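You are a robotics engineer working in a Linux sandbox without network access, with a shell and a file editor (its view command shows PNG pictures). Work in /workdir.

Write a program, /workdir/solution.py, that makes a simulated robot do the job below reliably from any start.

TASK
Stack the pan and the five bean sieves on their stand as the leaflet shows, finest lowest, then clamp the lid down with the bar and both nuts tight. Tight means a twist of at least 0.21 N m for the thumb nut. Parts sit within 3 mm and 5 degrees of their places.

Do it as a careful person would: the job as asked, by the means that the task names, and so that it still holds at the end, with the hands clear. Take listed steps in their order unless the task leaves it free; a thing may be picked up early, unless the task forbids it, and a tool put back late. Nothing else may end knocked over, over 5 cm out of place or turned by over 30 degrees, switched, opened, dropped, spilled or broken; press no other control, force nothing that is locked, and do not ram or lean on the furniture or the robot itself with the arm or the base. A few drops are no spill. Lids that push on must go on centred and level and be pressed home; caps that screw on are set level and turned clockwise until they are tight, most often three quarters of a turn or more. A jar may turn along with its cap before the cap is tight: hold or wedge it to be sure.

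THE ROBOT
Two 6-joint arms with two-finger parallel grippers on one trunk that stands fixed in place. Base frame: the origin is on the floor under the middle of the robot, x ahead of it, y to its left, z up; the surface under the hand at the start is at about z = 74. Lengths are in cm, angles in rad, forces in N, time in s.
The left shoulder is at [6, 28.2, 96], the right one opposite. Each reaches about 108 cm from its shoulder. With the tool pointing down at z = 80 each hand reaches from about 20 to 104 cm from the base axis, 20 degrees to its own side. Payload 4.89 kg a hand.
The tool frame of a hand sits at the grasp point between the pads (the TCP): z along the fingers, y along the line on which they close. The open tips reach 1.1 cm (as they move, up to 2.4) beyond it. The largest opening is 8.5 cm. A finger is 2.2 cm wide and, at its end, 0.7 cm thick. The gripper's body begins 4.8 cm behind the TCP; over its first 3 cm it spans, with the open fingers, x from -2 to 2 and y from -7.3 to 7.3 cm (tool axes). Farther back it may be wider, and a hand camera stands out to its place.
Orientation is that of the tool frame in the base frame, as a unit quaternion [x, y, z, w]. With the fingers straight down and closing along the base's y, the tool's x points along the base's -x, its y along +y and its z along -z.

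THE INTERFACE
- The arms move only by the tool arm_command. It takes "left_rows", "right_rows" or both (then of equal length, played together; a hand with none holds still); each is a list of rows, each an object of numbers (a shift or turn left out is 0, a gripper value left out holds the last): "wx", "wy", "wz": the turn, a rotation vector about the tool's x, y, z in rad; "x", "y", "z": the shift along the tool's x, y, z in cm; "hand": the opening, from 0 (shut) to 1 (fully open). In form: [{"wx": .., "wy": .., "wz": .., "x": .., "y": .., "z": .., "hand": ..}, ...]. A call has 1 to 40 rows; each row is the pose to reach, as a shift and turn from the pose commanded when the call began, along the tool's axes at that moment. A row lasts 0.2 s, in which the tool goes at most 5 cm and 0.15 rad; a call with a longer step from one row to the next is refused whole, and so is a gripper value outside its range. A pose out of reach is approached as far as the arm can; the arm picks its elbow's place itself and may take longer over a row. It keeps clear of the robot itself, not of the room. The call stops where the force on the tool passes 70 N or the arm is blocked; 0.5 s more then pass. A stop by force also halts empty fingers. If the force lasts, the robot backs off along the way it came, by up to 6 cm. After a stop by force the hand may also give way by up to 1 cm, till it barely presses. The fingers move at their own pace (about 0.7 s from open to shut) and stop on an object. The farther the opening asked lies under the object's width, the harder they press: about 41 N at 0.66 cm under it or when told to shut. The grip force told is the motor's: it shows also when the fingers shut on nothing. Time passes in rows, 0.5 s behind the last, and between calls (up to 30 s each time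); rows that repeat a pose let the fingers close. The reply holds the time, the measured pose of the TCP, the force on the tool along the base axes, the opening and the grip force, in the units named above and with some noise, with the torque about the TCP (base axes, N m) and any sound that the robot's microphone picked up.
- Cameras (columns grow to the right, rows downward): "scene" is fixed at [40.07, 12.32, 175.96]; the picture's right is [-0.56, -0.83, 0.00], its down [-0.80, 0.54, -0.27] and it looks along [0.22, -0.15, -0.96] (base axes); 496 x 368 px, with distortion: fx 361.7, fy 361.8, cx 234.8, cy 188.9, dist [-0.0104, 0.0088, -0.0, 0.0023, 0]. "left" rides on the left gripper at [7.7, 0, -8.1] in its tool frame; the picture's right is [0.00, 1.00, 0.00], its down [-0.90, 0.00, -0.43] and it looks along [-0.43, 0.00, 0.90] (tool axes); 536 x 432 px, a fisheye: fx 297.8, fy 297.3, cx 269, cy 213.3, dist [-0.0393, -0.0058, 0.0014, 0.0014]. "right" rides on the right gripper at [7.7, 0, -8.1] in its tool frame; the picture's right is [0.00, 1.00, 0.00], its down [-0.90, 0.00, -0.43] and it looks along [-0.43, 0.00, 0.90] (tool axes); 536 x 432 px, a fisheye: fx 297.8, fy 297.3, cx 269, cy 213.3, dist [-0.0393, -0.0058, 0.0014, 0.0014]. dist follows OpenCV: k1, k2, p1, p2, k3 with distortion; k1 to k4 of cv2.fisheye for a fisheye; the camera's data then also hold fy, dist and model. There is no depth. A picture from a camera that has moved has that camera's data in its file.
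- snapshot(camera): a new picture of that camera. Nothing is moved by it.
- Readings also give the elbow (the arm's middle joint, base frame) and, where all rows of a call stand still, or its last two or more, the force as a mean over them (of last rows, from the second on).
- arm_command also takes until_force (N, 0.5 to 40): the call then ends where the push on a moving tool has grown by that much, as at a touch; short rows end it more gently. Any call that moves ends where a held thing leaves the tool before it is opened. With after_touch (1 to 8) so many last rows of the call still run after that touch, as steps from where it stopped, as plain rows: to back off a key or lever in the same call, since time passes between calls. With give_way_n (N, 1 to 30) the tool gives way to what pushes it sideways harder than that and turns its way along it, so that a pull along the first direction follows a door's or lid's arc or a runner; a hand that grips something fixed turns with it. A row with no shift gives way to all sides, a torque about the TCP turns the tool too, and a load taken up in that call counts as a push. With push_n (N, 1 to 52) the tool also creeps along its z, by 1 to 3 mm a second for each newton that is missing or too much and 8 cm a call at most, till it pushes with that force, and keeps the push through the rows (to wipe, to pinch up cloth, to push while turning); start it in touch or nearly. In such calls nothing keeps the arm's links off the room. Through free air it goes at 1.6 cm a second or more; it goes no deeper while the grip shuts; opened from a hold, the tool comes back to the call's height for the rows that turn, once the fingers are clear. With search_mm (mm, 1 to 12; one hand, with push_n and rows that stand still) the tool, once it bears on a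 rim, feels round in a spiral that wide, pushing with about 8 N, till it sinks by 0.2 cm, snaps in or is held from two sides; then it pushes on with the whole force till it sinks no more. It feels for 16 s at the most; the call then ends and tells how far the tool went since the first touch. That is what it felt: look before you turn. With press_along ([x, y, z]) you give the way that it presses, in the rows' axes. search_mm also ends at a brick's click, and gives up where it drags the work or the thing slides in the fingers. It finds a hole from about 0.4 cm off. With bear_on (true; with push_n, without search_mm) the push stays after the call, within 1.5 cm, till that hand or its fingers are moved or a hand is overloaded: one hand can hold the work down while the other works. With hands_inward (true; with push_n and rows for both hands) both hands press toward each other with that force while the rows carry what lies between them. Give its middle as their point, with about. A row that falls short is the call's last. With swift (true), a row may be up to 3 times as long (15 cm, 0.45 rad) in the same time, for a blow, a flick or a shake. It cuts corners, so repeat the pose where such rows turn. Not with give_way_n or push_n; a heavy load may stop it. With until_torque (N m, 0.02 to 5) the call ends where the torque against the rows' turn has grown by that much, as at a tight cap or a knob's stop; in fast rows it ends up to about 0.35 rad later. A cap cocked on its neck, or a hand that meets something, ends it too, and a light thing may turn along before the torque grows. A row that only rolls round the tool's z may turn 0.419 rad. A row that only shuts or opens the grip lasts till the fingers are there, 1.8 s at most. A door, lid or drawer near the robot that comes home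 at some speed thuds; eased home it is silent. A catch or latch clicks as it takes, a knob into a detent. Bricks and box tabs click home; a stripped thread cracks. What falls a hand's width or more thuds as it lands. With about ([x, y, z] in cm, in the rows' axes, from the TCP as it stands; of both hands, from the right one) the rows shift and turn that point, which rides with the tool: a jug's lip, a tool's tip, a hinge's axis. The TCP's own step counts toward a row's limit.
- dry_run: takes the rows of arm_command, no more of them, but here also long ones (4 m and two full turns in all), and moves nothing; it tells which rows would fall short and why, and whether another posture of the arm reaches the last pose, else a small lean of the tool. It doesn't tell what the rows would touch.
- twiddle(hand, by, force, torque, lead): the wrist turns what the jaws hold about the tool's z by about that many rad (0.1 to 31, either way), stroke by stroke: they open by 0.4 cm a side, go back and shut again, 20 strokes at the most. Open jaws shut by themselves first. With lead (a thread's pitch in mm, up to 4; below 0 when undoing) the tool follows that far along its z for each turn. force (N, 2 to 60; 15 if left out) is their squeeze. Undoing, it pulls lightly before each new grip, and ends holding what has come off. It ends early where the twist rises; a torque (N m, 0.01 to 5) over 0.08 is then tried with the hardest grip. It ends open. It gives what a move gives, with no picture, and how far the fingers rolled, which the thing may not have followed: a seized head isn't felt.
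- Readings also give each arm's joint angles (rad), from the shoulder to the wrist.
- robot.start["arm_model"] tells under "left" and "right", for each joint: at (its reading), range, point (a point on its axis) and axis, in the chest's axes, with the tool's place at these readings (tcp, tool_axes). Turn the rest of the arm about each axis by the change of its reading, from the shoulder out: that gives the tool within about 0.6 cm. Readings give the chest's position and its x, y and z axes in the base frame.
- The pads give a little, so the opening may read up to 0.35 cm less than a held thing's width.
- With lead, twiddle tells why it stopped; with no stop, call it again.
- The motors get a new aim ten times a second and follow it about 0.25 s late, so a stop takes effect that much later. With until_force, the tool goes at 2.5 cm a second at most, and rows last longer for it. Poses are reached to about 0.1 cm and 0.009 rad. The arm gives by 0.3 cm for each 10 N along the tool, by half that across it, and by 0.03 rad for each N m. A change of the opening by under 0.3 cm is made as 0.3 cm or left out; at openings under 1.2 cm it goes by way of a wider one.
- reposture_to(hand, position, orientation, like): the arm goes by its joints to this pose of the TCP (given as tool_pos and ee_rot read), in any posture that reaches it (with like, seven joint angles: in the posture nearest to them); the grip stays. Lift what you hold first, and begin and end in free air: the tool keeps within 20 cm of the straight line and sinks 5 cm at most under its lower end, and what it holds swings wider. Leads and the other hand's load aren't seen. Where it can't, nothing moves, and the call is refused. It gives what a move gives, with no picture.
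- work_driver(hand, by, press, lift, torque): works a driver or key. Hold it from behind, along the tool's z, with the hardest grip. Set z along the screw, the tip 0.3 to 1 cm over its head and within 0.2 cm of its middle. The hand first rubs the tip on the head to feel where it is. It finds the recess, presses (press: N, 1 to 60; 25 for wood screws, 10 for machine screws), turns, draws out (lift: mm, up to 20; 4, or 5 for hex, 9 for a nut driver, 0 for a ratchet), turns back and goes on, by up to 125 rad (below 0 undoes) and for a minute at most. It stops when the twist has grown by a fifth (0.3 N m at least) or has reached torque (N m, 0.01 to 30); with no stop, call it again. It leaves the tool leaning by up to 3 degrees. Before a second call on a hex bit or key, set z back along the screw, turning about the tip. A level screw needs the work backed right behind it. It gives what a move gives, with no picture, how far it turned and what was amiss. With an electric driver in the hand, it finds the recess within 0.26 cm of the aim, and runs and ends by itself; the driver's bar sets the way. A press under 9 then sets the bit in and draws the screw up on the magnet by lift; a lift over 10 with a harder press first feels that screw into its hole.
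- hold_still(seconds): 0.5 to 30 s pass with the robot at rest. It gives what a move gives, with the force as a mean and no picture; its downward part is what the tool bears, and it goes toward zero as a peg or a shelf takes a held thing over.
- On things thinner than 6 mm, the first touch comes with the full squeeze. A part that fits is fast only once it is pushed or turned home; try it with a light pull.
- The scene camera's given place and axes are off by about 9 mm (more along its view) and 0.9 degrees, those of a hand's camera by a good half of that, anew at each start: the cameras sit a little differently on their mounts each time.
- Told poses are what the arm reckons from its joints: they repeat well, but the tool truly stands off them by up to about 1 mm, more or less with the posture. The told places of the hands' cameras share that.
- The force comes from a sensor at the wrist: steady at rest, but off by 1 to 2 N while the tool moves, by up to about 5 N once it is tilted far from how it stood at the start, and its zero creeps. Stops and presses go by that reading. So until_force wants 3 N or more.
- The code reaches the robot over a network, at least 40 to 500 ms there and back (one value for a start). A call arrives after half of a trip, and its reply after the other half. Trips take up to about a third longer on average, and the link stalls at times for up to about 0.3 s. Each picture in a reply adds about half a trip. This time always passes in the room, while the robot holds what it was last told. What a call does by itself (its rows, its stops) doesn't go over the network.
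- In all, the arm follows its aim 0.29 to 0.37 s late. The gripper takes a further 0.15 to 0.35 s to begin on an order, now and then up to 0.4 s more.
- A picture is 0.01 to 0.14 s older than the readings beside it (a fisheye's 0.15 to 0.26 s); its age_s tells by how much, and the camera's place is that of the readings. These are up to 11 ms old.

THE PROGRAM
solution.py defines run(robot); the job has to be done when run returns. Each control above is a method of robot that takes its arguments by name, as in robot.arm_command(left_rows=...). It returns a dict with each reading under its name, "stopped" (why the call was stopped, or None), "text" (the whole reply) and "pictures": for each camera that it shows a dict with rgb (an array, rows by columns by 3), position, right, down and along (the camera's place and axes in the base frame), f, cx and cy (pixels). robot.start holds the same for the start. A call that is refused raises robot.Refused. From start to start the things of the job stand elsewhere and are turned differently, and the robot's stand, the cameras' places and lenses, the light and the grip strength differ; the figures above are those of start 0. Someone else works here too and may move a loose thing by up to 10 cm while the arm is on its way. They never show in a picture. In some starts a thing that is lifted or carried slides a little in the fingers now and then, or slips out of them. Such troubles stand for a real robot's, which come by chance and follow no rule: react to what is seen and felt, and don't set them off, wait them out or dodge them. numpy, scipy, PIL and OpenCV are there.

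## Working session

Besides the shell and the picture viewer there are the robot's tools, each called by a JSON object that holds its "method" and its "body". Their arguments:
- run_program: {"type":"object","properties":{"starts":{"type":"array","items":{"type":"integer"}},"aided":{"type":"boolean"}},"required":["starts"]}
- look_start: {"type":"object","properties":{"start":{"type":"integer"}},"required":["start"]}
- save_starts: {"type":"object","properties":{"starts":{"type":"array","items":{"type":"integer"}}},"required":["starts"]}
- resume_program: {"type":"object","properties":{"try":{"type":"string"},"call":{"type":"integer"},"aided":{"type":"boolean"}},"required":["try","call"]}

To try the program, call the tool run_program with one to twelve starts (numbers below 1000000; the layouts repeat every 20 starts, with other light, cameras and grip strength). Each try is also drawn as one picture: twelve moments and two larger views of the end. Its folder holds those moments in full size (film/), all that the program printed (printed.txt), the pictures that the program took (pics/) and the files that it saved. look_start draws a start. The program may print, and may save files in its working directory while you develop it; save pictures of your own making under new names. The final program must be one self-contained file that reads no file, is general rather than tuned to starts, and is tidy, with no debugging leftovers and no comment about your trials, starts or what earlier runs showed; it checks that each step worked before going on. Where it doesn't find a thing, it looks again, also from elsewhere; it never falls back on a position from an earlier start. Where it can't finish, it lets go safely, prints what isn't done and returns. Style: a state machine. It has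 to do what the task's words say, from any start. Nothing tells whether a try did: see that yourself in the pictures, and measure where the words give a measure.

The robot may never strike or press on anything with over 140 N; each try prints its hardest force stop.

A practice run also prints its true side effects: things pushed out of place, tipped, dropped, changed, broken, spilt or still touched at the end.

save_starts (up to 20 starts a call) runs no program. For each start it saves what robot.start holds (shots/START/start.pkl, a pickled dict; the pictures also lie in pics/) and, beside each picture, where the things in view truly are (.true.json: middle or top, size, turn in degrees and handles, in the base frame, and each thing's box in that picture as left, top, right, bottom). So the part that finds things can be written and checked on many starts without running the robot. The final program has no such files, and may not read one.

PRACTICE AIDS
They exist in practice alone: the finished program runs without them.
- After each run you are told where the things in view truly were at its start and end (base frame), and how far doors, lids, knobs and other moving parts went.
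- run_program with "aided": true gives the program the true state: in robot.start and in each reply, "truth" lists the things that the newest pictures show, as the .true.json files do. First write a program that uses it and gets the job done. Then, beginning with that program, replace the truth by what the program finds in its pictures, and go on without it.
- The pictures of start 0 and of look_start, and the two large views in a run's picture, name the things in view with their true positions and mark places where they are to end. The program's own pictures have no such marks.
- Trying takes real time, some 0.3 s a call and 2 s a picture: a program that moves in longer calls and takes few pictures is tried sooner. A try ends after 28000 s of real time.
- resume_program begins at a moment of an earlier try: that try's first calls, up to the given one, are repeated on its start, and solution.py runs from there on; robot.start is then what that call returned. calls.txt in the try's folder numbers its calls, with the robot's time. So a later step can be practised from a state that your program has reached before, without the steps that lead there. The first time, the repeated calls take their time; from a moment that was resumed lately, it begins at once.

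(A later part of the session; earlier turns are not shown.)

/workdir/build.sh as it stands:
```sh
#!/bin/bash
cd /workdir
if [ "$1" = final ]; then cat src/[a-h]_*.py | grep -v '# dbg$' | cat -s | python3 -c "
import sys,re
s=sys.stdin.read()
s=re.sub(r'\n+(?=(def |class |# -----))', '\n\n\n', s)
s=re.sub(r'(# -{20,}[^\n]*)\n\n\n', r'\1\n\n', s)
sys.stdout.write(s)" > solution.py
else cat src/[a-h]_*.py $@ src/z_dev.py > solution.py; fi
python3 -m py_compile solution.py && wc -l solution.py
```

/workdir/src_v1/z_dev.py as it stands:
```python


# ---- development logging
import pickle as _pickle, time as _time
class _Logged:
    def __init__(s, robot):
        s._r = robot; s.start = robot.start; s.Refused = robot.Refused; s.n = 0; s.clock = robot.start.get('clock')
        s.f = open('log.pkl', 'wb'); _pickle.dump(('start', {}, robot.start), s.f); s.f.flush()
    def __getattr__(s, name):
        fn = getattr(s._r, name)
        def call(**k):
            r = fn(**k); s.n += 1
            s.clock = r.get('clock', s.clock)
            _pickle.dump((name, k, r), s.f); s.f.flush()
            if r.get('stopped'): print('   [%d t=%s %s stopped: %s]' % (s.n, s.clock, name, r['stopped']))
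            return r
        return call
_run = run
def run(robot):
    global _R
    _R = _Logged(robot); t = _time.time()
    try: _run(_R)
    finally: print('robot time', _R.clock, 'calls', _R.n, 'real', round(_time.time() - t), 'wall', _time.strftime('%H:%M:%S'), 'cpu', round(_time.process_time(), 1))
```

```bash
cd /workdir && cat src/z_dev.py src/t_resume.py && ./build.sh && grep -c "t_drop\|DROP" solution.py; cp -r src src_v2
```

```text
# ---- development logging
import pickle as _pickle, time as _time, sys as _sys, io as _io
class _Logged:
    def __init__(s, robot):
        s._r = robot; s.start = robot.start; s.Refused = robot.Refused; s.n = 0; s.past = []
        if 'RESUME' in globals():
            with open('/workdir/runs/%s/log.pkl' % RESUME[0], 'rb') as f:
                s.past = [_pickle.load(f) for _ in range(RESUME[1] + 1)]
            s.start = s.past[0][2]; s.out = _sys.stdout; _sys.stdout = _io.StringIO()
        s.clock = s.start.get('clock')
        s.f = open('log.pkl', 'wb'); _pickle.dump(('start', {}, s.start), s.f); s.f.flush()
    def __getattr__(s, name):
        def call(**k):
            s.n += 1
            if s.n < len(s.past):
                was, _, r = s.past[s.n]
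                if s.n == len(s.past) - 1 or was != name: _sys.stdout = s.out
                assert was == name, (s.n, was, name)
            else: r = getattr(s._r, name)(**k)
            s.clock = r.get('clock', s.clock)
            _pickle.dump((name, k, r), s.f); s.f.flush()
            if r.get('stopped'): print('   [%d t=%s %s]' % (s.n, s.clock, r['stopped'][:90]))
            return r
        return call
_run = run
def run(robot):
    global _R
    _R = _Logged(robot); t = _time.time()
    try: _run(_R)
    finally: print('robot time', _R.clock, 'calls', _R.n, 'real', round(_time.time() - t), 'wall', _time.strftime('%H:%M:%S'), 'cpu', round(_time.process_time(), 1))
RESUME = ('013_start28', 200)
1489 solution.py
0
```

{"method": "run_program", "body": {"starts": [40,47,49,51,52,54,55,56]}}

```text
start 40: the program ran to its end; ended at 688 s after 337 calls; force stops 0; side effects: none; picture: runs/017_start40/film.png
truly, at the start (base frame, cm): sieve stand middle [69.0, -9.0, 85.1], turned -94.0 degrees; silver catch pan middle [68.4, -28.6, 75.8], turned -66.0 degrees; blue sieve middle [71.1, 17.8, 75.8], turned -76.0 degrees; green sieve middle [67.2, -45.9, 75.8], turned 7.0 degrees; yellow sieve middle [85.7, 20.8, 75.8], turned 83.0 degrees; orange sieve middle [83.5, 1.5, 75.8], turned -90.0 degrees; red sieve middle [55.0, 14.6, 75.8], turned 119.0 degrees; sieve lid middle [83.5, -14.5, 75.7], turned 90.0 degrees; black clamp bar middle [57.6, -13.5, 74.6], turned -89.0 degrees; thumb nut middle [53.2, 0.8, 74.8], turned -151.0 degrees; thumb nut middle [41.5, -21.6, 74.8], turned 88.0 degrees; cork stopper middle [65.5, 30.0, 75.1], turned 90.0 degrees; cork stopper middle [72.3, 30.0, 75.1], turned 90.0 degrees; cork stopper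 middle [65.5, 36.8, 75.1], turned 90.0 degrees; cork stopper middle [72.3, 36.8, 75.1], turned 90.0 degrees; cork stopper middle [79.1, 30.0, 75.1], turned 90.0 degrees
truly, at the end (base frame, cm): sieve stand middle [69.0, -9.0, 85.1], turned -94.0 degrees; silver catch pan middle [69.0, -9.1, 77.8], turned -40.0 degrees; blue sieve middle [69.0, -9.0, 80.6], turned -111.0 degrees; green sieve middle [68.9, -9.1, 83.4], turned 78.0 degrees; yellow sieve middle [68.9, -9.1, 86.2], turned 49.0 degrees; orange sieve middle [68.9, -9.0, 89.0], turned -66.0 degrees; red sieve middle [68.8, -9.0, 91.8], turned 100.0 degrees; sieve lid middle [68.9, -9.0, 94.5], turned 85.0 degrees; black clamp bar middle [69.0, -9.1, 94.6], turned -94.0 degrees; thumb nut middle [69.6, -1.4, 96.0], turned 87.0 degrees; thumb nut middle [68.5, -16.6, 96.0], turned 32.0 degrees; cork stopper middle [65.5, 36.8, 75.1], turned 90.0 degrees; cork stopper middle [65.5, 30.0, 75.1], turned 90.0 degrees
un_down second nut right t 513.7 call 292
      stroke 5.60 8.20 [69.6  -1.41] [-0.2 -0.1  1.1] [-5.3 -3.7  1.9] 0.07 2.93
      stroke 5.60 13.80 [69.57 -1.4 ] [0.2 0.  0.6] [-1.   0.7  0.8] 0.07 3.0
      stroke 5.60 19.40 [69.58 -1.39] [-0.2 -0.1  0.5] [0.2 0.  0.6] 0.08 3.0
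      stroke 5.60 25.00 [69.48 -1.43] [ 0.1 -0.5  0.3] [-3.6 -1.8  0.9] 0.07 2.88
      stroke 5.60 30.60 [69.47 -1.41] [-0.1  0.   0. ] [-0.6  0.8  0.8] 0.07 2.95
      stroke 5.40 36.00 [69.55 -1.37] [-0.1  0.   0.4] [3.1 1.5 0.5] 0.08 3.0
== tighten second nut right t 569.2 call 304
      twist aim 0.36 rise 0.37 roll -1.39 twist 0.04 zero 0.04 0 [-2.9 -4.5  0.9] 2.95
      twist aim 0.36 rise 0.32 roll 0.00 twist 0.17 zero 0.04 0 [-2.8 -1.3  0.6] 2.95
   [309 t=601.5 stopped in row 32 (right hand): the torque grew by the amount asked; the commanded pose is]
      twist aim 0.36 rise 0.19 roll 1.11 twist -0.01 zero 0.04 1 [-0.3 -0.9  0.2] 2.93
   [310 t=604.5 stopped in row 8 (right hand): the torque grew by the amount asked; the commanded pose is ]
      twist aim 0.36 rise 0.37 roll 1.26 twist -0.10 zero 0.04 2 [-0.5 -0.7  1.1] 2.93
      seated second nut (0.01 -0.06 0.13 t 0.6 0.2 y -0.0) 0.9210526315789473
      twist aim 0.36 rise 0.34 roll -1.40 twist 0.16 zero 0.06 0 [ 0.5 -0.4  0.9] 3.0
   [320 t=641.2 stopped in row 34 (right hand): the torque grew by the amount asked; the commanded pose is]
      twist aim 0.36 rise 0.20 roll -0.22 twist -0.29 zero 0.06 1 [0.1 0.2 0.9] 2.88
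      twist aim 0.36 rise 0.65 roll 1.16 twist 0.25 zero 0.06 1 [0.1 0.  0.7] 3.0
   [322 t=654.3 stopped in row 13 (right hand): the torque grew by the amount asked; the commanded pose is]
      twist aim 0.36 rise 0.11 roll 1.49 twist -0.19 zero 0.06 2 [-0.1 -0.7  0.3] 2.93
      seated first nut (-0.00 -0.08 0.08 t 0.5 0.1 y -0.0) 0.8552631578947368
   [331 t=676.4 stopped in row 14 (right hand): the torque grew by the amount asked; the commanded pose is]
      twist aim 0.36 rise 0.37 roll -2.40 twist -0.08 zero 0.05 1 [-0.4 -0.1  0.7] 2.93
   [332 t=678.1 stopped in row 5 (right hand): the torque grew by the amount asked; the commanded pose is ]
      twist aim 0.36 rise 0.44 roll -2.36 twist -0.02 zero 0.05 2 [-0.1 -0.1  0.6] 2.95
      seated second nut (0.03 -0.02 0.07 t -0.3 -0.5 y -0.0) 0.868421052631579
== finish second nut right t 682.3 call 336
Done: pan, sieves and lid are stacked, and the bar is clamped with both nuts tight.
robot time 688.1 calls 337 real 1743 wall 01:16:46 cpu 25.9

start 47: the program ran to its end; ended at 687 s after 337 calls; force stops 0; side effects: none; picture: runs/017_start47/film.png
truly, at the start (base frame, cm): sieve stand middle [58.1, -21.4, 85.1], turned -88.0 degrees; silver catch pan middle [69.2, -46.2, 75.8], turned 55.0 degrees; blue sieve middle [58.8, 3.6, 75.8], turned -99.0 degrees; green sieve middle [49.1, -56.5, 75.8], turned 90.0 degrees; yellow sieve middle [73.8, 9.1, 75.8], turned -97.0 degrees; orange sieve middle [72.3, -6.9, 75.8], turned -93.0 degrees; red sieve middle [34.2, -4.6, 75.8], turned -17.0 degrees; sieve lid middle [72.5, -22.4, 75.7], turned 84.0 degrees; black clamp bar middle [48.0, -22.0, 74.6], turned -90.0 degrees; thumb nut middle [47.6, -6.6, 74.8], turned 113.0 degrees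; thumb nut middle [45.5, -36.7, 74.8], turned 74.0 degrees; cork stopper middle [62.3, 20.0, 75.1], turned 90.0 degrees; cork stopper middle [69.1, 20.0, 75.1], turned 90.0 degrees; cork stopper middle [55.5, 20.0, 75.1], turned 90.0 degrees; cork stopper middle [62.3, 26.8, 75.1], turned 90.0 degrees; cork stopper middle [69.1, 26.8, 75.1], turned 90.0 degrees
truly, at the end (base frame, cm): sieve stand middle [58.1, -21.4, 85.1], turned -88.0 degrees; silver catch pan middle [58.1, -21.4, 77.8], turned 131.0 degrees; blue sieve middle [58.1, -21.4, 80.6], turned -111.0 degrees; green sieve middle [58.1, -21.4, 83.4], turned 165.0 degrees; yellow sieve middle [58.1, -21.4, 86.2], turned -96.0 degrees; orange sieve middle [58.1, -21.4, 89.0], turned -32.0 degrees; red sieve middle [58.1, -21.4, 91.8], turned -45.0 degrees; sieve lid middle [58.1, -21.4, 94.5], turned 70.0 degrees; black clamp bar middle [58.1, -21.4, 94.6], turned -88.0 degrees; thumb nut middle [57.9, -13.8, 96.0], turned -17.0 degrees; thumb nut middle [58.3, -29.0, 96.0], turned 42.0 degrees; oak display block middle [59.5, 50.2, 75.6], turned -90.0 degrees; cork stopper middle [55.5, 26.8, 75.1], turned 90.0 degrees; cork stopper middle [62.3, 26.8, 75.1], turned 90.0 degrees; clear hood middle [72.5, 52.0, 78.5], turned -90.0 degrees; cork stopper middle [55.5, 20.0, 75.1], turned 90.0 degrees
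513.2 call 292
== run_down second nut right t 513.2 call 292
      stroke 5.60 7.69 [ 57.86 -13.79] [-0.2  1.2  0.7] [0.4 1.2 0.3] 0.01 2.97
      stroke 5.60 13.29 [ 57.87 -13.8 ] [0.4 0.8 0.2] [0.8 0.6 0.9] 0.01 3.0
      stroke 5.60 18.89 [ 57.88 -13.81] [0.2 0.9 0.5] [0.8 0.5 0.1] 0.02 2.97
      stroke 5.60 24.49 [ 57.89 -13.83] [0.4 0.7 0. ] [ 0.8 -0.1  1.2] -0.01 2.91
      stroke 5.60 30.09 [ 57.89 -13.83] [ 0.8  0.5 -0.1] [0.7 0.4 0.2] -0.01 3.0
      stroke 5.60 35.69 [ 57.88 -13.83] [1.2 0.4 0.6] [0.9 0.5 0.8] 0.01 2.97
== tighten second nut right t 568.5 call 304
      twist aim 0.36 rise 0.35 roll -1.40 twist 0.02 zero -0.01 0 [0.6 0.  1.1] 2.88
      twist aim 0.36 rise 0.34 roll 0.01 twist 0.10 zero -0.01 0 [ 0.9 -0.7  0.5] 2.88
   [309 t=601.5 stopped in row 37 (right hand): the torque grew by the amount asked; the commanded pose is]
      twist aim 0.36 rise 0.26 roll 1.30 twist 0.03 zero -0.01 1 [2.  0.8 1.4] 2.91
   [310 t=603.3 stopped in row 5 (right hand): the torque grew by the amount asked; the commanded pose is ]
      twist aim 0.36 rise 0.33 roll 1.37 twist -0.08 zero -0.01 2 [0.9 1.3 1.2] 2.91
      seated second nut (-0.02 0.03 0.14 t 1.0 0.2 y -0.0) 0.8421052631578947
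      twist aim 0.36 rise 0.37 roll -1.40 twist 0.06 zero 0.00 0 [0.9 0.8 0.4] 2.91
   [320 t=640.0 stopped in row 28 (right hand): the torque grew by the amount asked; the commanded pose is]
      twist aim 0.36 rise 0.30 roll -0.45 twist -0.18 zero 0.00 1 [0.7 1.  0.5] 2.91
      twist aim 0.36 rise 0.54 roll 0.95 twist 0.05 zero 0.00 1 [0.5 0.2 1.3] 2.97
   [322 t=653.5 stopped in row 8 (right hand): the torque grew by the amount asked; the commanded pose is ]
      twist aim 0.36 rise 0.31 roll 1.12 twist -0.17 zero 0.00 2 [1.  0.5 0.3] 2.91
      seated first nut (-0.01 0.02 0.01 t 0.6 0.1 y -0.0) 0.8026315789473685
   [331 t=673.1 stopped in row 5 (right hand): the torque grew by the amount asked; the commanded pose is ]
      twist aim 0.36 rise 0.27 roll -2.77 twist -0.05 zero 0.00 1 [1.5 1.4 1.9] 2.91
   [332 t=677.5 stopped in row 16 (right hand): the torque grew by the amount asked; the commanded pose is]
      twist aim 0.36 rise 0.41 roll -2.27 twist -0.10 zero 0.00 2 [0.8 0.4 1.5] 2.91
      seated second nut (-0.10 0.04 0.04 t -0.4 -0.3 y -0.0) 0.7763157894736842
== finish second nut right t 681.6 call 336
Done: pan, sieves and lid are stacked, and the bar is clamped with both nuts tight.
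robot time 687.0 calls 337 real 1754 wall 01:16:56 cpu 27.3

start 49: the program ran to its end; ended at 662 s after 314 calls; force stops 0; side effects: none; picture: runs/017_start49/film.png
truly, at the start (base frame, cm): sieve stand middle [69.5, -5.0, 85.1], turned -90.0 degrees; silver catch pan middle [82.3, -22.8, 75.8], turned 90.0 degrees; blue sieve middle [45.6, 12.9, 75.8], turned 57.0 degrees; green sieve middle [71.9, -37.7, 75.8], turned -179.0 degrees; yellow sieve middle [76.9, 22.0, 75.8], turned -34.0 degrees; orange sieve middle [83.5, 6.5, 75.8], turned -90.0 degrees; red sieve middle [61.7, 12.7, 75.8], turned -97.0 degrees; sieve lid middle [83.5, -9.5, 75.7], turned 90.0 degrees; black clamp bar middle [50.9, -5.5, 74.6], turned 89.0 degrees; thumb nut middle [71.0, -18.6, 74.8], turned 172.0 degrees; thumb nut middle [58.5, -7.4, 74.8], turned -22.0 degrees; cork stopper middle [65.5, 35.0, 75.1], turned 90.0 degrees; cork stopper middle [65.5, 41.8, 75.1], turned 90.0 degrees; cork stopper middle [72.3, 35.0, 75.1], turned 90.0 degrees; cork stopper middle [72.3, 41.8, 75.1], turned 90.0 degrees; cork stopper middle [79.1, 35.0, 75.1], turned 90.0 degrees
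truly, at the end (base frame, cm): sieve stand middle [69.5, -5.0, 85.1], turned -90.0 degrees; silver catch pan middle [69.5, -5.0, 77.8], turned 120.0 degrees; blue sieve middle [69.5, -5.0, 80.6], turned 42.0 degrees; green sieve middle [69.4, -5.0, 83.4], turned -135.0 degrees; yellow sieve middle [69.3, -5.0, 86.2], turned -66.0 degrees; orange sieve middle [69.3, -4.9, 89.0], turned -60.0 degrees; red sieve middle [69.3, -5.0, 91.8], turned -113.0 degrees; sieve lid middle [69.3, -5.0, 94.5], turned 89.0 degrees; black clamp bar middle [69.4, -5.0, 94.6], turned 90.0 degrees; thumb nut middle [69.5, 2.6, 95.9], turned 30.0 degrees; thumb nut middle [69.5, -12.6, 96.0], turned -69.0 degrees; cork stopper middle [65.5, 41.8, 75.1], turned 90.0 degrees; cork stopper middle [65.5, 35.0, 75.1], turned 90.0 degrees
84 -4.35] 2.96
== start_thread second nut right t 493.9 call 270
== run_down second nut right t 493.9 call 270
      stroke 5.60 8.20 [69.52  2.61] [-0.6  0.  -0.2] [-0.4  0.4  0.3] 0.04 2.96
      stroke 5.60 13.80 [69.47  2.66] [-0.1  0.2 -0.7] [-2.2  2.2 -0.2] 0.03 2.89
      stroke 5.60 19.40 [69.51  2.64] [-1.1  0.4 -0.5] [ 0.4 -0.1 -0.1] 0.03 2.96
      stroke 5.60 25.00 [69.54  2.62] [-0.7  0.1 -0.2] [ 0.4 -0.7 -0.4] 0.04 2.99
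      stroke 5.60 30.60 [69.54  2.59] [-0.5  0.4 -0.2] [-0.2 -0.8  0. ] 0.04 2.91
      stroke 5.40 36.00 [69.5   2.63] [-0.3  0.1 -0.5] [-2.   1.7 -0.3] 0.03 2.96
== tighten second nut right t 549.0 call 282
      twist aim 0.36 rise 0.37 roll -1.40 twist 0.02 zero 0.02 0 [-1.1 -4.1 -0.1] 2.91
      twist aim 0.36 rise 0.34 roll 0.00 twist 0.12 zero 0.02 0 [-2.2 -2.5  0.1] 2.89
   [287 t=581.6 stopped in row 32 (right hand): the torque grew by the amount asked; the commanded pose is]
      twist aim 0.36 rise 0.24 roll 1.09 twist -0.17 zero 0.02 1 [ 0.5 -0.3  0.2] 2.89
   [288 t=588.5 stopped in row 22 (right hand): the torque grew by the amount asked; the commanded pose is]
      twist aim 0.36 rise 0.53 roll 1.78 twist -0.21 zero 0.02 2 [-0.3  0.6 -0.1] 2.91
      seated second nut (0.02 -0.00 0.13 t 0.9 0.1 y -0.0) 0.8421052631578947
      twist aim 0.36 rise 0.33 roll -1.40 twist 0.25 zero 0.02 0 [-0.6  0.1  0.7] 2.89
   [298 t=622.3 stopped in row 18 (right hand): the torque grew by the amount asked; the commanded pose is]
      twist aim 0.36 rise 0.11 roll -0.82 twist -0.23 zero 0.02 1 [ 0.1  0.7 -0.6] 2.89
   [299 t=629.7 stopped in row 31 (right hand): the torque grew by the amount asked; the commanded pose is]
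      twist aim 0.36 rise 0.59 roll 0.18 twist -0.17 zero 0.02 2 [-0.7  1.  -0.2] 2.91
      seated first nut (0.02 -0.03 0.06 t 0.3 0.3 y -0.0) 0.868421052631579
   [308 t=650.1 stopped in row 14 (right hand): the torque grew by the amount asked; the commanded pose is]
      twist aim 0.36 rise 0.46 roll -2.40 twist -0.22 zero 0.02 1 [-0.6  0.5  0.5] 2.91
   [309 t=651.7 stopped in row 5 (right hand): the torque grew by the amount asked; the commanded pose is ]
      twist aim 0.36 rise 0.58 roll -2.39 twist -0.15 zero 0.02 2 [-0.5  0.3  0. ] 2.91
      seated second nut (-0.02 -0.01 0.03 t -0.1 0.1 y 0.0) 0.868421052631579
== finish second nut right t 655.9 call 313
Done: pan, sieves and lid are stacked, and the bar is clamped with both nuts tight.
robot time 661.7 calls 314 real 1685 wall 01:16:21 cpu 30.9

start 51: the program ran to its end; ended at 782 s after 322 calls; force stops 0; side effects: none; picture: runs/017_start51/film.png
truly, at the start (base frame, cm): sieve stand middle [57.2, -22.3, 85.1], turned -99.0 degrees; silver catch pan middle [72.5, -41.3, 75.8], turned 81.0 degrees; blue sieve middle [57.0, 8.9, 75.8], turned -95.0 degrees; green sieve middle [59.1, -47.4, 75.8], turned -85.0 degrees; yellow sieve middle [71.0, 5.2, 75.8], turned -97.0 degrees; orange sieve middle [73.3, -10.1, 75.8], turned -90.0 degrees; red sieve middle [48.4, -4.1, 75.8], turned -92.0 degrees; sieve lid middle [72.6, -24.0, 75.7], turned 85.0 degrees; black clamp bar middle [36.6, -25.8, 74.6], turned -39.0 degrees; thumb nut middle [37.2, -36.9, 74.8], turned -106.0 degrees; thumb nut middle [65.0, -57.5, 74.8], turned 87.0 degrees; cork stopper middle [62.3, 20.0, 75.1], turned 90.0 degrees; cork stopper middle [55.5, 20.0, 75.1], turned 90.0 degrees; cork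 stopper middle [69.1, 20.0, 75.1], turned 90.0 degrees; cork stopper middle [62.3, 26.8, 75.1], turned 90.0 degrees; cork stopper middle [55.5, 26.8, 75.1], turned 90.0 degrees
truly, at the end (base frame, cm): sieve stand middle [57.2, -22.3, 85.1], turned -99.0 degrees; silver catch pan middle [57.2, -22.3, 77.8], turned 148.0 degrees; blue sieve middle [57.2, -22.3, 80.6], turned -103.0 degrees; green sieve middle [57.1, -22.3, 83.4], turned -18.0 degrees; yellow sieve middle [57.2, -22.3, 86.2], turned -106.0 degrees; orange sieve middle [57.2, -22.3, 89.0], turned -23.0 degrees; red sieve middle [57.3, -22.3, 91.8], turned -116.0 degrees; sieve lid middle [57.3, -22.3, 94.5], turned 95.0 degrees; black clamp bar middle [57.2, -22.3, 94.6], turned 81.0 degrees; thumb nut middle [56.0, -29.8, 96.0], turned -131.0 degrees; thumb nut middle [58.4, -14.8, 95.9], turned 5.0 degrees; oak display block middle [59.5, 50.2, 75.6], turned -90.0 degrees; cork stopper middle [55.5, 26.8, 75.1], turned 90.0 degrees; cork stopper middle [62.3, 26.8, 75.1], turned 90.0 degrees; clear hood middle [72.5, 52.0, 78.5], turned -90.0 degrees; cork stopper middle [55.5, 20.0, 75.1], turned 90.0 degrees
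 0.8] [-0.1 -2.7  1.2] 0.03 2.96
      stroke 5.60 19.40 [ 58.35 -14.74] [0.8 0.3 0.8] [ 0.2 -0.1  0.3] 0.03 2.99
      stroke 5.60 25.00 [ 58.36 -14.75] [-0.2  0.2  0.5] [ 0.5 -0.5  0.5] 0.03 2.92
      stroke 5.60 30.60 [ 58.36 -14.74] [0.1 0.3 1. ] [-0.1  0.8  0.7] 0.04 2.96
      stroke 5.40 36.00 [ 58.35 -14.75] [0.3 0.1 0.5] [ 0.1 -0.1  0.5] 0.03 2.99
== tighten second nut right t 636.2 call 287
      twist aim 0.36 rise 0.38 roll -1.40 twist 0.03 zero 0.00 0 [-0.2 -0.3  0.4] 2.96
      twist aim 0.36 rise 0.33 roll 0.00 twist 0.13 zero 0.00 0 [0.4 0.3 0.6] 2.96
   [292 t=672.9 stopped in row 38 (right hand): the torque grew by the amount asked; the commanded pose is]
      twist aim 0.36 rise 0.23 roll 1.40 twist 0.04 zero 0.00 1 [-0.5  0.3  0.4] 2.92
   [293 t=675.1 stopped in row 5 (right hand): the torque grew by the amount asked; the commanded pose is ]
      twist aim 0.36 rise 0.32 roll 1.46 twist -0.02 zero 0.00 2 [ 0.1 -0.2  0.8] 2.92
      seated second nut (0.02 0.06 0.13 t 1.0 0.2 y -0.0) 0.8289473684210527
      twist aim 0.36 rise 0.36 roll -1.40 twist 0.18 zero 0.00 0 [ 0.1 -0.4  0.5] 2.89
   [303 t=710.6 stopped in row 19 (right hand): the torque grew by the amount asked; the commanded pose is]
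      twist aim 0.36 rise 0.18 roll -0.80 twist -0.24 zero 0.00 1 [0.  0.1 0.9] 2.89
      twist aim 0.36 rise 0.60 roll 0.58 twist 0.30 zero 0.00 1 [ 0.  -0.3  0.5] 2.96
   [305 t=724.7 stopped in row 15 (right hand): the torque grew by the amount asked; the commanded pose is]
      twist aim 0.36 rise 0.06 roll 0.98 twist -0.22 zero 0.00 2 [0.6 0.5 0.5] 2.92
      seated first nut (0.01 0.00 0.02 t 0.5 0.0 y -0.0) 0.7894736842105263
      twist aim 0.36 rise 0.43 roll -1.40 twist 0.17 zero 0.01 0 [0.4 0.2 0.5] 2.99
   [315 t=759.6 stopped in row 11 (right hand): the torque grew by the amount asked; the commanded pose is]
      twist aim 0.36 rise 0.19 roll -1.14 twist -0.27 zero 0.01 1 [0.8 0.2 0.7] 2.89
      twist aim 0.36 rise 0.63 roll 0.24 twist 0.15 zero 0.01 1 [ 2.  -3.2  0.9] 2.99
   [317 t=772.3 stopped in row 10 (right hand): the torque grew by the amount asked; the commanded pose is]
      twist aim 0.36 rise 0.21 roll 0.47 twist -0.17 zero 0.01 2 [-0.6 -0.1  0.9] 2.92
      seated second nut (-0.02 0.04 0.04 t -0.2 -0.3 y -0.0) 0.881578947368421
== finish second nut right t 777.7 call 321
Done: pan, sieves and lid are stacked, and the bar is clamped with both nuts tight.
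robot time 781.5 calls 322 real 1877 wall 01:19:34 cpu 25.0

start 52: the program ran to its end; ended at 507 s after 280 calls; force stops 0; side effects: none; picture: runs/017_start52/film.png
truly, at the start (base frame, cm): sieve stand middle [46.3, -21.4, 85.1], turned 169.0 degrees; silver catch pan middle [72.6, -29.1, 75.8], turned 88.0 degrees; blue sieve middle [56.2, 20.4, 75.8], turned -2.0 degrees; green sieve middle [53.2, -43.5, 75.8], turned 34.0 degrees; yellow sieve middle [76.6, 19.6, 75.8], turned 77.0 degrees; orange sieve middle [68.4, 3.0, 75.8], turned -100.0 degrees; red sieve middle [51.8, 6.3, 75.8], turned -70.0 degrees; sieve lid middle [69.0, -14.5, 75.7], turned -35.0 degrees; black clamp bar middle [38.9, 7.7, 74.6], turned -83.0 degrees; thumb nut middle [63.7, -30.1, 74.8], turned -6.0 degrees; thumb nut middle [54.6, -8.4, 74.8], turned 34.0 degrees; cork stopper middle [55.5, 30.0, 75.1], turned 90.0 degrees; cork stopper middle [62.3, 30.0, 75.1], turned 90.0 degrees; cork stopper middle [55.5, 36.8, 75.1], turned 90.0 degrees; cork stopper middle [62.3, 36.8, 75.1], turned 90.0 degrees; cork stopper middle [69.1, 30.0, 75.1], turned 90.0 degrees
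truly, at the end (base frame, cm): sieve stand middle [46.5, -21.9, 85.1], turned 172.0 degrees; silver catch pan middle [46.5, -21.9, 77.8], turned 96.0 degrees; blue sieve middle [46.5, -21.9, 80.6], turned -40.0 degrees; green sieve middle [46.5, -22.0, 83.4], turned 54.0 degrees; yellow sieve middle [46.5, -22.0, 86.2], turned 40.0 degrees; orange sieve middle [46.5, -22.0, 89.0], turned -122.0 degrees; red sieve middle [46.5, -22.0, 91.8], turned -92.0 degrees; sieve lid middle [46.6, -22.0, 94.5], turned -28.0 degrees; black clamp bar middle [46.5, -22.0, 94.6], turned 172.0 degrees; thumb nut middle [63.7, -30.1, 74.8], turned -6.0 degrees; thumb nut middle [54.6, -8.4, 74.8], turned 34.0 degrees; cork stopper middle [55.5, 36.8, 75.1], turned 90.0 degrees; cork stopper middle [55.5, 30.0, 75.1], turned 90.0 degrees; cork stopper middle [62.3, 36.8, 75.1], turned 90.0 degrees; oak display block middle [59.5, 60.2, 75.6], turned -90.0 degrees; cork stopper middle [62.3, 30.0, 75.1], turned 90.0 degrees
as blocked (forearm on something outside); the com]
first nut: the fingers met something on the way down
== recover first nut right t 387.9 call 234
== locate first nut right t 392.5 call 237
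      find first nut 0.95 (54.62 -8.33 74.00 t 0.0 0.0 y 0.0)
== approach first nut right t 396.1 call 240
      find first nut 0.90 (54.61 -8.31 74.00 t 0.0 0.0 y 0.0)
      grasp right (54.61 -8.31 76.80 t 0.0 0.0 y -150.0) moved 0.02 gap 0.93 drag None
== take first nut right t 400.4 call 243
   [245 t=405.5 stopped in row 8 (right hand): the arm was blocked (forearm on something outside); the com]
first nut: the fingers met something on the way down
== recover first nut right t 405.5 call 245
== locate first nut right t 410.1 call 248
      find first nut 0.95 (54.64 -8.31 74.00 t 0.0 0.0 y 0.0)
== approach first nut right t 413.1 call 251
      find first nut 0.91 (54.61 -8.37 74.00 t 0.0 0.0 y 0.0)
      grasp right (54.61 -8.37 76.80 t 0.0 0.0 y 60.0) moved 0.07 gap 1.30 drag None
== take first nut right t 432.4 call 254
   [256 t=437.7 stopped in row 9 (right hand): the arm was blocked (forearm on something outside); the com]
first nut: the fingers met something on the way down
== recover first nut right t 437.7 call 256
== locate first nut right t 442.3 call 259
      find first nut 0.95 (54.63 -8.32 74.00 t 0.0 0.0 y 0.0)
== approach first nut right t 447.9 call 262
      find first nut 0.90 (54.62 -8.32 74.00 t 0.0 0.0 y 0.0)
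      grasp right (54.62 -8.32 76.80 t 0.0 0.0 y 150.0) moved 0.01 gap 1.30 drag None
== take first nut right t 464.4 call 265
   [267 t=469.5 stopped in row 8 (right hand): the arm was blocked (forearm on something outside); the com]
first nut: the fingers met something on the way down
== recover first nut right t 469.5 call 267
== locate first nut right t 474.1 call 270
      find first nut 0.95 (54.64 -8.31 74.00 t 0.0 0.0 y 0.0)
== approach first nut right t 477.3 call 273
      find first nut 0.89 (54.57 -8.32 74.00 t 0.0 0.0 y 0.0)
      grasp right (54.57 -8.32 76.80 t 0.0 0.0 y -75.0) moved 0.07 gap 1.30 drag None
== take first nut right t 495.7 call 276
   [278 t=501.1 stopped in row 9 (right hand): the arm was blocked (forearm on something outside); the com]
first nut: the fingers met something on the way down
== give_up first nut right t 501.1 call 278
== finish first nut right t 502.2 call 279
Not done: the first nut is not in place; the second nut is not in place.
robot time 507.4 calls 280 real 809 wall 01:01:46 cpu 65.0

start 54: the program ran to its end; ended at 779 s after 354 calls; force stops 0; side effects: none; picture: runs/017_start54/film.png
truly, at the start (base frame, cm): sieve stand middle [59.7, -13.9, 85.1], turned -91.0 degrees; silver catch pan middle [63.2, -44.6, 75.8], turned 121.0 degrees; blue sieve middle [43.3, 7.6, 75.8], turned 109.0 degrees; green sieve middle [38.2, -36.4, 75.8], turned 177.0 degrees; yellow sieve middle [67.9, 18.5, 75.8], turned -115.0 degrees; orange sieve middle [72.4, 3.7, 75.8], turned -98.0 degrees; red sieve middle [37.3, -11.8, 75.8], turned -174.0 degrees; sieve lid middle [73.5, -14.5, 75.7], turned 90.0 degrees; black clamp bar middle [49.5, -12.8, 74.6], turned -90.0 degrees; thumb nut middle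 [52.8, -31.3, 74.8], turned -42.0 degrees; thumb nut middle [58.7, 1.5, 74.8], turned -22.0 degrees; cork stopper middle [62.3, 30.0, 75.1], turned 90.0 degrees; cork stopper middle [55.5, 30.0, 75.1], turned 90.0 degrees; cork stopper middle [69.1, 30.0, 75.1], turned 90.0 degrees; cork stopper middle [62.3, 36.8, 75.1], turned 90.0 degrees; cork stopper middle [55.5, 36.8, 75.1], turned 90.0 degrees
truly, at the end (base frame, cm): sieve stand middle [59.7, -13.9, 85.1], turned -91.0 degrees; silver catch pan middle [59.7, -13.8, 77.8], turned 165.0 degrees; blue sieve middle [59.7, -13.8, 80.6], turned 94.0 degrees; green sieve middle [59.7, -13.8, 83.4], turned -139.0 degrees; yellow sieve middle [59.7, -13.9, 86.2], turned -116.0 degrees; orange sieve middle [59.7, -13.9, 89.0], turned -40.0 degrees; red sieve middle [59.7, -13.9, 91.8], turned 169.0 degrees; sieve lid middle [59.7, -13.9, 94.5], turned 74.0 degrees; black clamp bar middle [59.7, -13.9, 94.6], turned -90.0 degrees; thumb nut middle [59.8, -6.3, 95.9], turned -170.0 degrees; thumb nut middle [59.6, -21.5, 96.0], turned -94.0 degrees; cork stopper middle [55.5, 36.8, 75.1], turned 90.0 degrees; cork stopper middle [55.5, 30.0, 75.1], turned 90.0 degrees; cork stopper middle [62.3, 36.8, 75.1], turned 90.0 degrees; oak display block middle [59.5, 60.2, 75.6], turned -90.0 degrees; cork stopper middle [62.3, 30.0, 75.1], turned 90.0 degrees
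0.33  0.6  -7.58] 2.91
== start_thread second nut right t 610.4 call 309
== run_down second nut right t 610.4 call 309
      stroke 5.60 8.20 [59.76 -6.18] [-0.2  0.1  0.3] [0.1 0.2 0.1] 0.06 2.91
      stroke 5.60 13.80 [59.76 -6.19] [ 0.   0.2 -0.1] [ 0.  -0.2  0.4] 0.07 3.01
      stroke 5.60 19.40 [59.74 -6.21] [0.2 0.4 0.3] [-0.5 -0.5  0.4] 0.07 3.01
      stroke 5.60 25.00 [59.71 -6.14] [-0.7 -0.2  0.6] [-2.   2.7  2.6] 0.06 2.91
      stroke 5.60 30.60 [59.77 -6.17] [ 0.2 -0.3  0.2] [ 2.7 -1.5  0.7] 0.08 2.94
      stroke 5.40 36.00 [59.79 -6.29] [-0.5  0.9  0. ] [ 0.3 -4.1  0.4] 0.06 3.01
== tighten second nut right t 666.1 call 321
      twist aim 0.36 rise 0.36 roll -1.40 twist 0.06 zero 0.02 0 [-1.   2.7 -0.2] 2.94
      twist aim 0.36 rise 0.30 roll 0.00 twist 0.18 zero 0.02 0 [-1.8  4.1  0.1] 2.94
   [326 t=696.8 stopped in row 23 (right hand): the torque grew by the amount asked; the commanded pose is]
      twist aim 0.36 rise 0.18 roll 0.72 twist -0.17 zero 0.02 1 [-0.1  0.9  1.1] 2.94
   [327 t=705.1 stopped in row 29 (right hand): the torque grew by the amount asked; the commanded pose is]
      twist aim 0.36 rise 0.53 roll 1.65 twist -0.11 zero 0.02 2 [ 0.7  0.6 -0.3] 2.94
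      seated second nut (0.00 0.09 0.10 t 0.6 -0.0 y -0.0) 0.881578947368421
      twist aim 0.36 rise 0.37 roll -1.40 twist 0.27 zero 0.02 0 [3.8 1.9 0.3] 3.01
   [337 t=736.9 stopped in row 5 (right hand): the torque grew by the amount asked; the commanded pose is ]
      twist aim 0.36 rise 0.09 roll -1.37 twist -0.18 zero 0.02 1 [ 1.1 -0.4  1.1] 2.94
   [338 t=746.4 stopped in row 38 (right hand): the torque grew by the amount asked; the commanded pose is]
      twist aim 0.36 rise 0.54 roll -0.04 twist -0.31 zero 0.02 2 [-0.7  0.   0.7] 2.91
      seated first nut (-0.01 0.01 0.10 t 0.1 0.1 y -0.0) 0.9342105263157895
   [347 t=765.1 stopped in row 7 (right hand): the torque grew by the amount asked; the commanded pose is ]
      twist aim 0.36 rise 0.52 roll -2.64 twist -0.20 zero 0.01 1 [ 0.2  1.2 -0.1] 2.91
   [348 t=766.7 stopped in row 5 (right hand): the torque grew by the amount asked; the commanded pose is ]
      twist aim 0.36 rise 0.56 roll -2.63 twist -0.17 zero 0.01 2 [ 0.1 -0.2  0.1] 2.91
      seated second nut (-0.04 0.12 0.01 t 0.1 0.1 y -0.0) 0.9078947368421053
== finish second nut right t 771.2 call 352
Done: pan, sieves and lid are stacked, and the bar is clamped with both nuts tight.
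robot time 778.8 calls 354 real 1805 wall 01:18:21 cpu 48.6

start 55: the program ran to its end; ended at 665 s after 327 calls; force stops 0; side effects: none; picture: runs/017_start55/film.png
truly, at the start (base frame, cm): sieve stand middle [74.9, -2.6, 85.1], turned 92.0 degrees; silver catch pan middle [92.7, -35.3, 75.8], turned -75.0 degrees; blue sieve middle [74.6, 18.0, 75.8], turned -95.0 degrees; green sieve middle [72.8, -25.7, 75.8], turned -94.0 degrees; yellow sieve middle [87.5, 20.0, 75.8], turned -90.0 degrees; orange sieve middle [88.5, 6.5, 75.8], turned -90.0 degrees; red sieve middle [59.5, 11.7, 75.8], turned 158.0 degrees; sieve lid middle [88.5, -9.5, 75.7], turned 90.0 degrees; black clamp bar middle [56.3, -6.7, 74.6], turned 72.0 degrees; thumb nut middle [71.2, -16.2, 74.8], turned -117.0 degrees; thumb nut middle [63.0, -33.3, 74.8], turned -164.0 degrees; cork stopper middle [70.5, 35.0, 75.1], turned 90.0 degrees; cork stopper middle [70.5, 41.8, 75.1], turned 90.0 degrees; cork stopper middle [77.3, 35.0, 75.1], turned 90.0 degrees; cork stopper middle [77.3, 41.8, 75.1], turned 90.0 degrees; cork stopper middle [84.1, 35.0, 75.1], turned 90.0 degrees
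truly, at the end (base frame, cm): sieve stand middle [74.9, -2.6, 85.1], turned 92.0 degrees; silver catch pan middle [74.9, -2.6, 77.8], turned -43.0 degrees; blue sieve middle [74.9, -2.6, 80.6], turned -123.0 degrees; green sieve middle [75.0, -2.6, 83.4], turned -62.0 degrees; yellow sieve middle [74.9, -2.5, 86.2], turned -117.0 degrees; orange sieve middle [74.9, -2.5, 89.0], turned -43.0 degrees; red sieve middle [74.9, -2.5, 91.8], turned 146.0 degrees; sieve lid middle [74.9, -2.5, 94.5], turned 92.0 degrees; black clamp bar middle [74.9, -2.5, 94.6], turned 92.0 degrees; thumb nut middle [75.2, -10.2, 96.0], turned -150.0 degrees; thumb nut middle [74.6, 5.0, 95.9], turned 107.0 degrees; cork stopper middle [70.5, 41.8, 75.1], turned 90.0 degrees
 second nut right t 498.1 call 283
      stroke 5.60 8.20 [74.73  5.01] [-0.2  0.   0.3] [-1.1  0.1  0.4] 0.04 2.93
      stroke 5.60 13.80 [74.66  5.03] [ 0.  -0.2  0.3] [-2.8  0.6  0.5] 0.04 2.95
      stroke 5.60 19.40 [74.64  4.95] [-0.6  0.   0.6] [-1.5 -3.5  0.4] 0.08 3.0
      stroke 5.60 25.00 [74.72  4.91] [ 0.3 -0.4  0.1] [ 3.8 -1.8  0.9] 0.06 2.93
      stroke 5.60 30.60 [74.69  4.9 ] [ 0.2 -0.1  0.5] [-1.2 -0.6  0.6] 0.07 2.95
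      stroke 5.40 36.00 [74.68  4.99] [0.3 0.1 0.4] [0.  3.7 0.9] 0.05 3.0
== tighten second nut right t 551.9 call 295
      twist aim 0.36 rise 0.37 roll -1.40 twist 0.03 zero 0.04 0 [-0.2 -0.5 -1.7] 2.95
      twist aim 0.36 rise 0.33 roll -0.01 twist 0.13 zero 0.04 0 [-1.  -0.4 -2.9] 2.95
   [300 t=582.8 stopped in row 19 (right hand): the torque grew by the amount asked; the commanded pose is]
      twist aim 0.36 rise 0.23 roll 0.61 twist -0.10 zero 0.04 1 [-0.8 -0.7  0.7] 2.95
   [301 t=590.4 stopped in row 25 (right hand): the torque grew by the amount asked; the commanded pose is]
      twist aim 0.36 rise 0.46 roll 1.43 twist -0.24 zero 0.04 2 [ 0.1 -0.2  0.5] 2.93
      seated second nut (-0.02 0.03 0.08 t 0.7 0.0 y 0.0) 0.8947368421052632
      twist aim 0.36 rise 0.35 roll -1.40 twist 0.17 zero 0.03 0 [-0.2 -0.2  0.6] 2.95
   [311 t=625.7 stopped in row 22 (right hand): the torque grew by the amount asked; the commanded pose is]
      twist aim 0.36 rise 0.19 roll -0.72 twist -0.07 zero 0.03 1 [ 0.  -0.1  0.3] 2.93
   [312 t=629.2 stopped in row 10 (right hand): the torque grew by the amount asked; the commanded pose is]
      twist aim 0.36 rise 0.43 roll -0.47 twist -0.05 zero 0.03 2 [ 0.3 -0.7  0.3] 2.93
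      seated first nut (0.01 0.04 0.13 t -0.4 0.1 y 0.0) 0.8947368421052632
   [320 t=644.1 stopped in row 5 (right hand): the torque grew by the amount asked; the commanded pose is ]
      twist aim 0.36 rise 0.36 roll -2.75 twist -0.18 zero 0.02 1 [0.4 0.3 0.1] 2.93
      twist aim 0.36 rise 0.54 roll -1.37 twist 0.21 zero 0.02 1 [ 0.5 -0.4  0.9] 3.0
   [322 t=657.1 stopped in row 10 (right hand): the torque grew by the amount asked; the commanded pose is]
      twist aim 0.36 rise 0.15 roll -1.15 twist -0.23 zero 0.02 2 [-0.4 -0.2  0.3] 2.93
      seated second nut (-0.05 0.07 0.11 t -0.1 0.2 y 0.0) 0.7894736842105263
== finish second nut right t 660.9 call 326
Done: pan, sieves and lid are stacked, and the bar is clamped with both nuts tight.
robot time 664.9 calls 327 real 1724 wall 01:16:27 cpu 31.3

start 56: the program ran to its end; ended at 676 s after 310 calls; force stops 0; side effects: none; picture: runs/017_start56/film.png
truly, at the start (base frame, cm): sieve stand middle [67.2, -16.6, 85.1], turned -89.0 degrees; silver catch pan middle [77.4, -39.7, 75.8], turned -29.0 degrees; blue sieve middle [73.8, 11.5, 75.8], turned -112.0 degrees; green sieve middle [56.6, -41.7, 75.8], turned 161.0 degrees; yellow sieve middle [92.6, 16.1, 75.8], turned 162.0 degrees; orange sieve middle [83.5, -3.5, 75.8], turned -90.0 degrees; red sieve middle [57.0, 5.3, 75.8], turned 171.0 degrees; sieve lid middle [83.3, -18.7, 75.7], turned 88.0 degrees; black clamp bar middle [51.8, -22.3, 74.6], turned 121.0 degrees; thumb nut middle [49.1, -10.4, 74.8], turned 92.0 degrees; thumb nut middle [61.0, -53.3, 74.8], turned -93.0 degrees; cork stopper middle [65.5, 25.0, 75.1], turned 90.0 degrees; cork stopper middle [72.3, 25.0, 75.1], turned 90.0 degrees; cork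 stopper middle [65.5, 31.8, 75.1], turned 90.0 degrees; cork stopper middle [72.3, 31.8, 75.1], turned 90.0 degrees; cork stopper middle [79.1, 25.0, 75.1], turned 90.0 degrees
truly, at the end (base frame, cm): sieve stand middle [67.2, -16.6, 85.1], turned -89.0 degrees; silver catch pan middle [67.2, -16.6, 77.8], turned 17.0 degrees; blue sieve middle [67.2, -16.7, 80.6], turned -65.0 degrees; green sieve middle [67.1, -16.7, 83.4], turned -152.0 degrees; yellow sieve middle [67.2, -16.7, 86.2], turned 148.0 degrees; orange sieve middle [67.2, -16.8, 89.0], turned -89.0 degrees; red sieve middle [67.2, -16.7, 91.8], turned 158.0 degrees; sieve lid middle [67.2, -16.7, 94.5], turned 74.0 degrees; black clamp bar middle [67.2, -16.6, 94.6], turned 91.0 degrees; thumb nut middle [67.4, -24.2, 96.0], turned 49.0 degrees; thumb nut middle [67.1, -9.0, 95.9], turned 152.0 degrees; cork stopper middle [65.5, 31.8, 75.1], turned 90.0 degrees
02 2.96
      stroke 5.60 25.00 [67.12 -8.99] [-0.2  0.7 -0.5] [ 0.6 -3.4  0.3] 0.03 2.88
      stroke 5.60 30.60 [67.12 -8.99] [ 0.  -0.1 -0.1] [ 0.  -0.2  0.3] 0.02 2.96
      stroke 5.40 36.00 [67.11 -8.93] [-0.2 -0.1 -0.3] [-0.4  2.5  2.2] 0.02 3.0
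== tighten second nut right t 541.8 call 273
      twist aim 0.36 rise 0.35 roll -1.39 twist 0.05 zero -0.01 0 [-3.4 -3.3 -0.9] 2.96
      twist aim 0.36 rise 0.31 roll 0.00 twist 0.15 zero -0.01 0 [-4.  -1.2 -0.5] 2.96
      twist aim 0.36 rise 0.21 roll 1.40 twist 0.27 zero -0.01 0 [-3.9 -3.8 -0.2] 2.92
   [279 t=579.2 stopped in row 5 (right hand): the torque grew by the amount asked; the commanded pose is ]
      twist aim 0.36 rise 0.09 roll 1.44 twist -0.14 zero -0.01 1 [-1.1  0.3 -0.3] 2.92
      twist aim 0.36 rise 0.50 roll 2.83 twist 0.27 zero -0.01 1 [-2.2  1.7 -0.8] 3.0
   [283 t=599.0 stopped in row 9 (right hand): the torque grew by the amount asked; the commanded pose is ]
      twist aim 0.33 rise 0.34 roll -2.61 twist -0.18 zero -0.01 2 [-0.7  0.4 -0.2] 2.92
      seated second nut (-0.02 -0.04 0.05 t -0.1 0.0 y 0.0) 0.868421052631579
      twist aim 0.36 rise 0.35 roll -1.40 twist 0.26 zero 0.00 0 [-0.4 -0.2  0.2] 3.0
   [292 t=624.8 stopped in row 17 (right hand): the torque grew by the amount asked; the commanded pose is]
      twist aim 0.36 rise 0.10 roll -0.85 twist -0.22 zero 0.00 1 [-0.5  0.5  0.2] 2.88
      twist aim 0.36 rise 0.58 roll 0.53 twist 0.33 zero 0.00 1 [-0.4 -0.3  0.2] 2.92
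   [294 t=635.5 stopped in row 4 (right hand): the torque grew by the amount asked; the commanded pose is ]
      twist aim 0.36 rise 0.05 roll 0.55 twist -0.18 zero 0.00 2 [-0.5 -0.1 -0.4] 2.92
      seated first nut (0.03 0.02 0.05 t 0.3 0.2 y -0.0) 0.868421052631579
   [303 t=655.3 stopped in row 8 (right hand): the torque grew by the amount asked; the commanded pose is ]
      twist aim 0.36 rise 0.30 roll -2.62 twist -0.22 zero 0.00 1 [-0.3 -0.2  0.1] 2.88
      twist aim 0.36 rise 0.58 roll -1.23 twist 0.18 zero 0.00 1 [-0.2  0.1 -0.3] 3.0
   [305 t=668.2 stopped in row 10 (right hand): the torque grew by the amount asked; the commanded pose is]
      twist aim 0.36 rise 0.18 roll -1.02 twist -0.18 zero 0.00 2 [-0.4  0.7 -0.4] 2.92
      seated second nut (-0.05 -0.02 0.09 t -0.3 0.3 y 0.0) 0.7631578947368421
== finish second nut right t 672.5 call 309
Done: pan, sieves and lid are stacked, and the bar is clamped with both nuts tight.
robot time 676.3 calls 310 real 1779 wall 01:17:21 cpu 24.9
```

```bash
cd /workdir && grep -n "blocked\|first nut\|grasp" runs/017_start52/printed.txt | tail -50; cat logs.py; ls runs/017_start52 runs/017_start52/film
```

```text
187:   [223 t=368.8 stopped in row 9 (right hand): the arm was blocked (forearm on something outside); the com]
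188:first nut: the fingers met something on the way down
189:== recover first nut right t 368.8 call 223
190:== locate first nut right t 373.3 call 226
191:      find first nut 0.94 (54.61 -8.31 74.00 t 0.0 0.0 y 0.0)
192:== approach first nut right t 378.1 call 229
193:      find first nut 0.90 (54.63 -8.32 74.00 t 0.0 0.0 y 0.0)
194:      grasp right (54.63 -8.32 76.80 t 0.0 0.0 y 135.0) moved 0.02 gap 1.30 drag None
195:== take first nut right t 382.9 call 232
196:   [234 t=387.9 stopped in row 8 (right hand): the arm was blocked (forearm on something outside); the com]
197:first nut: the fingers met something on the way down
198:== recover first nut right t 387.9 call 234
199:== locate first nut right t 392.5 call 237
200:      find first nut 0.95 (54.62 -8.33 74.00 t 0.0 0.0 y 0.0)
201:== approach first nut right t 396.1 call 240
202:      find first nut 0.90 (54.61 -8.31 74.00 t 0.0 0.0 y 0.0)
203:      grasp right (54.61 -8.31 76.80 t 0.0 0.0 y -150.0) moved 0.02 gap 0.93 drag None
204:== take first nut right t 400.4 call 243
205:   [245 t=405.5 stopped in row 8 (right hand): the arm was blocked (forearm on something outside); the com]
206:first nut: the fingers met something on the way down
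207:== recover first nut right t 405.5 call 245
208:== locate first nut right t 410.1 call 248
209:      find first nut 0.95 (54.64 -8.31 74.00 t 0.0 0.0 y 0.0)
210:== approach first nut right t 413.1 call 251
211:      find first nut 0.91 (54.61 -8.37 74.00 t 0.0 0.0 y 0.0)
212:      grasp right (54.61 -8.37 76.80 t 0.0 0.0 y 60.0) moved 0.07 gap 1.30 drag None
213:== take first nut right t 432.4 call 254
214:   [256 t=437.7 stopped in row 9 (right hand): the arm was blocked (forearm on something outside); the com]
215:first nut: the fingers met something on the way down
216:== recover first nut right t 437.7 call 256
217:== locate first nut right t 442.3 call 259
218:      find first nut 0.95 (54.63 -8.32 74.00 t 0.0 0.0 y 0.0)
219:== approach first nut right t 447.9 call 262
220:      find first nut 0.90 (54.62 -8.32 74.00 t 0.0 0.0 y 0.0)
221:      grasp right (54.62 -8.32 76.80 t 0.0 0.0 y 150.0) moved 0.01 gap 1.30 drag None
222:== take first nut right t 464.4 call 265
223:   [267 t=469.5 stopped in row 8 (right hand): the arm was blocked (forearm on something outside); the com]
224:first nut: the fingers met something on the way down
225:== recover first nut right t 469.5 call 267
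226:== locate first nut right t 474.1 call 270
227:      find first nut 0.95 (54.64 -8.31 74.00 t 0.0 0.0 y 0.0)
228:== approach first nut right t 477.3 call 273
229:      find first nut 0.89 (54.57 -8.32 74.00 t 0.0 0.0 y 0.0)
230:      grasp right (54.57 -8.32 76.80 t 0.0 0.0 y -75.0) moved 0.07 gap 1.30 drag None
231:== take first nut right t 495.7 call 276
232:   [278 t=501.1 stopped in row 9 (right hand): the arm was blocked (forearm on something outside); the com]
233:first nut: the fingers met something on the way down
234:== give_up first nut right t 501.1 call 278
235:== finish first nut right t 502.2 call 279
236:Not done: the first nut is not in place; the second nut is not in place.
import pickle,numpy as np
def read(run):
    out=[]
    with open(f'/workdir/runs/{run}/log.pkl','rb') as f:
        while True:
            try: out.append(pickle.load(f))
            except EOFError: return out
def shots(run):
    "list of dict(side,pic,read,truth,call)"
    last={}; out=[]
    for i,(n,k,r) in enumerate(read(run)):
        if 'left_tool_pos' in r or 'right_tool_pos' in r: last={**last,**{a:b for a,b in r.items() if a not in('pictures','truth')}}
        if n=='snapshot':
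            t=r.get('truth'); t=t['things'] if isinstance(t,dict) else t
            out.append(dict(side=k['camera'],pic=r['pictures'][k['camera']],read=last,truth=t,call=i))
    return out
runs/017_start52:
calls.txt
film
film.png
log.pkl
pics
printed.txt
solution.py

runs/017_start52/film:
00_0s.png
01_23s.png
02_50s.png
03_88s.png
04_114s.png
05_145s.png
06_175s.png
07_222s.png
08_277s.png
09_344s.png
10_406s.png
11_507s.png
```

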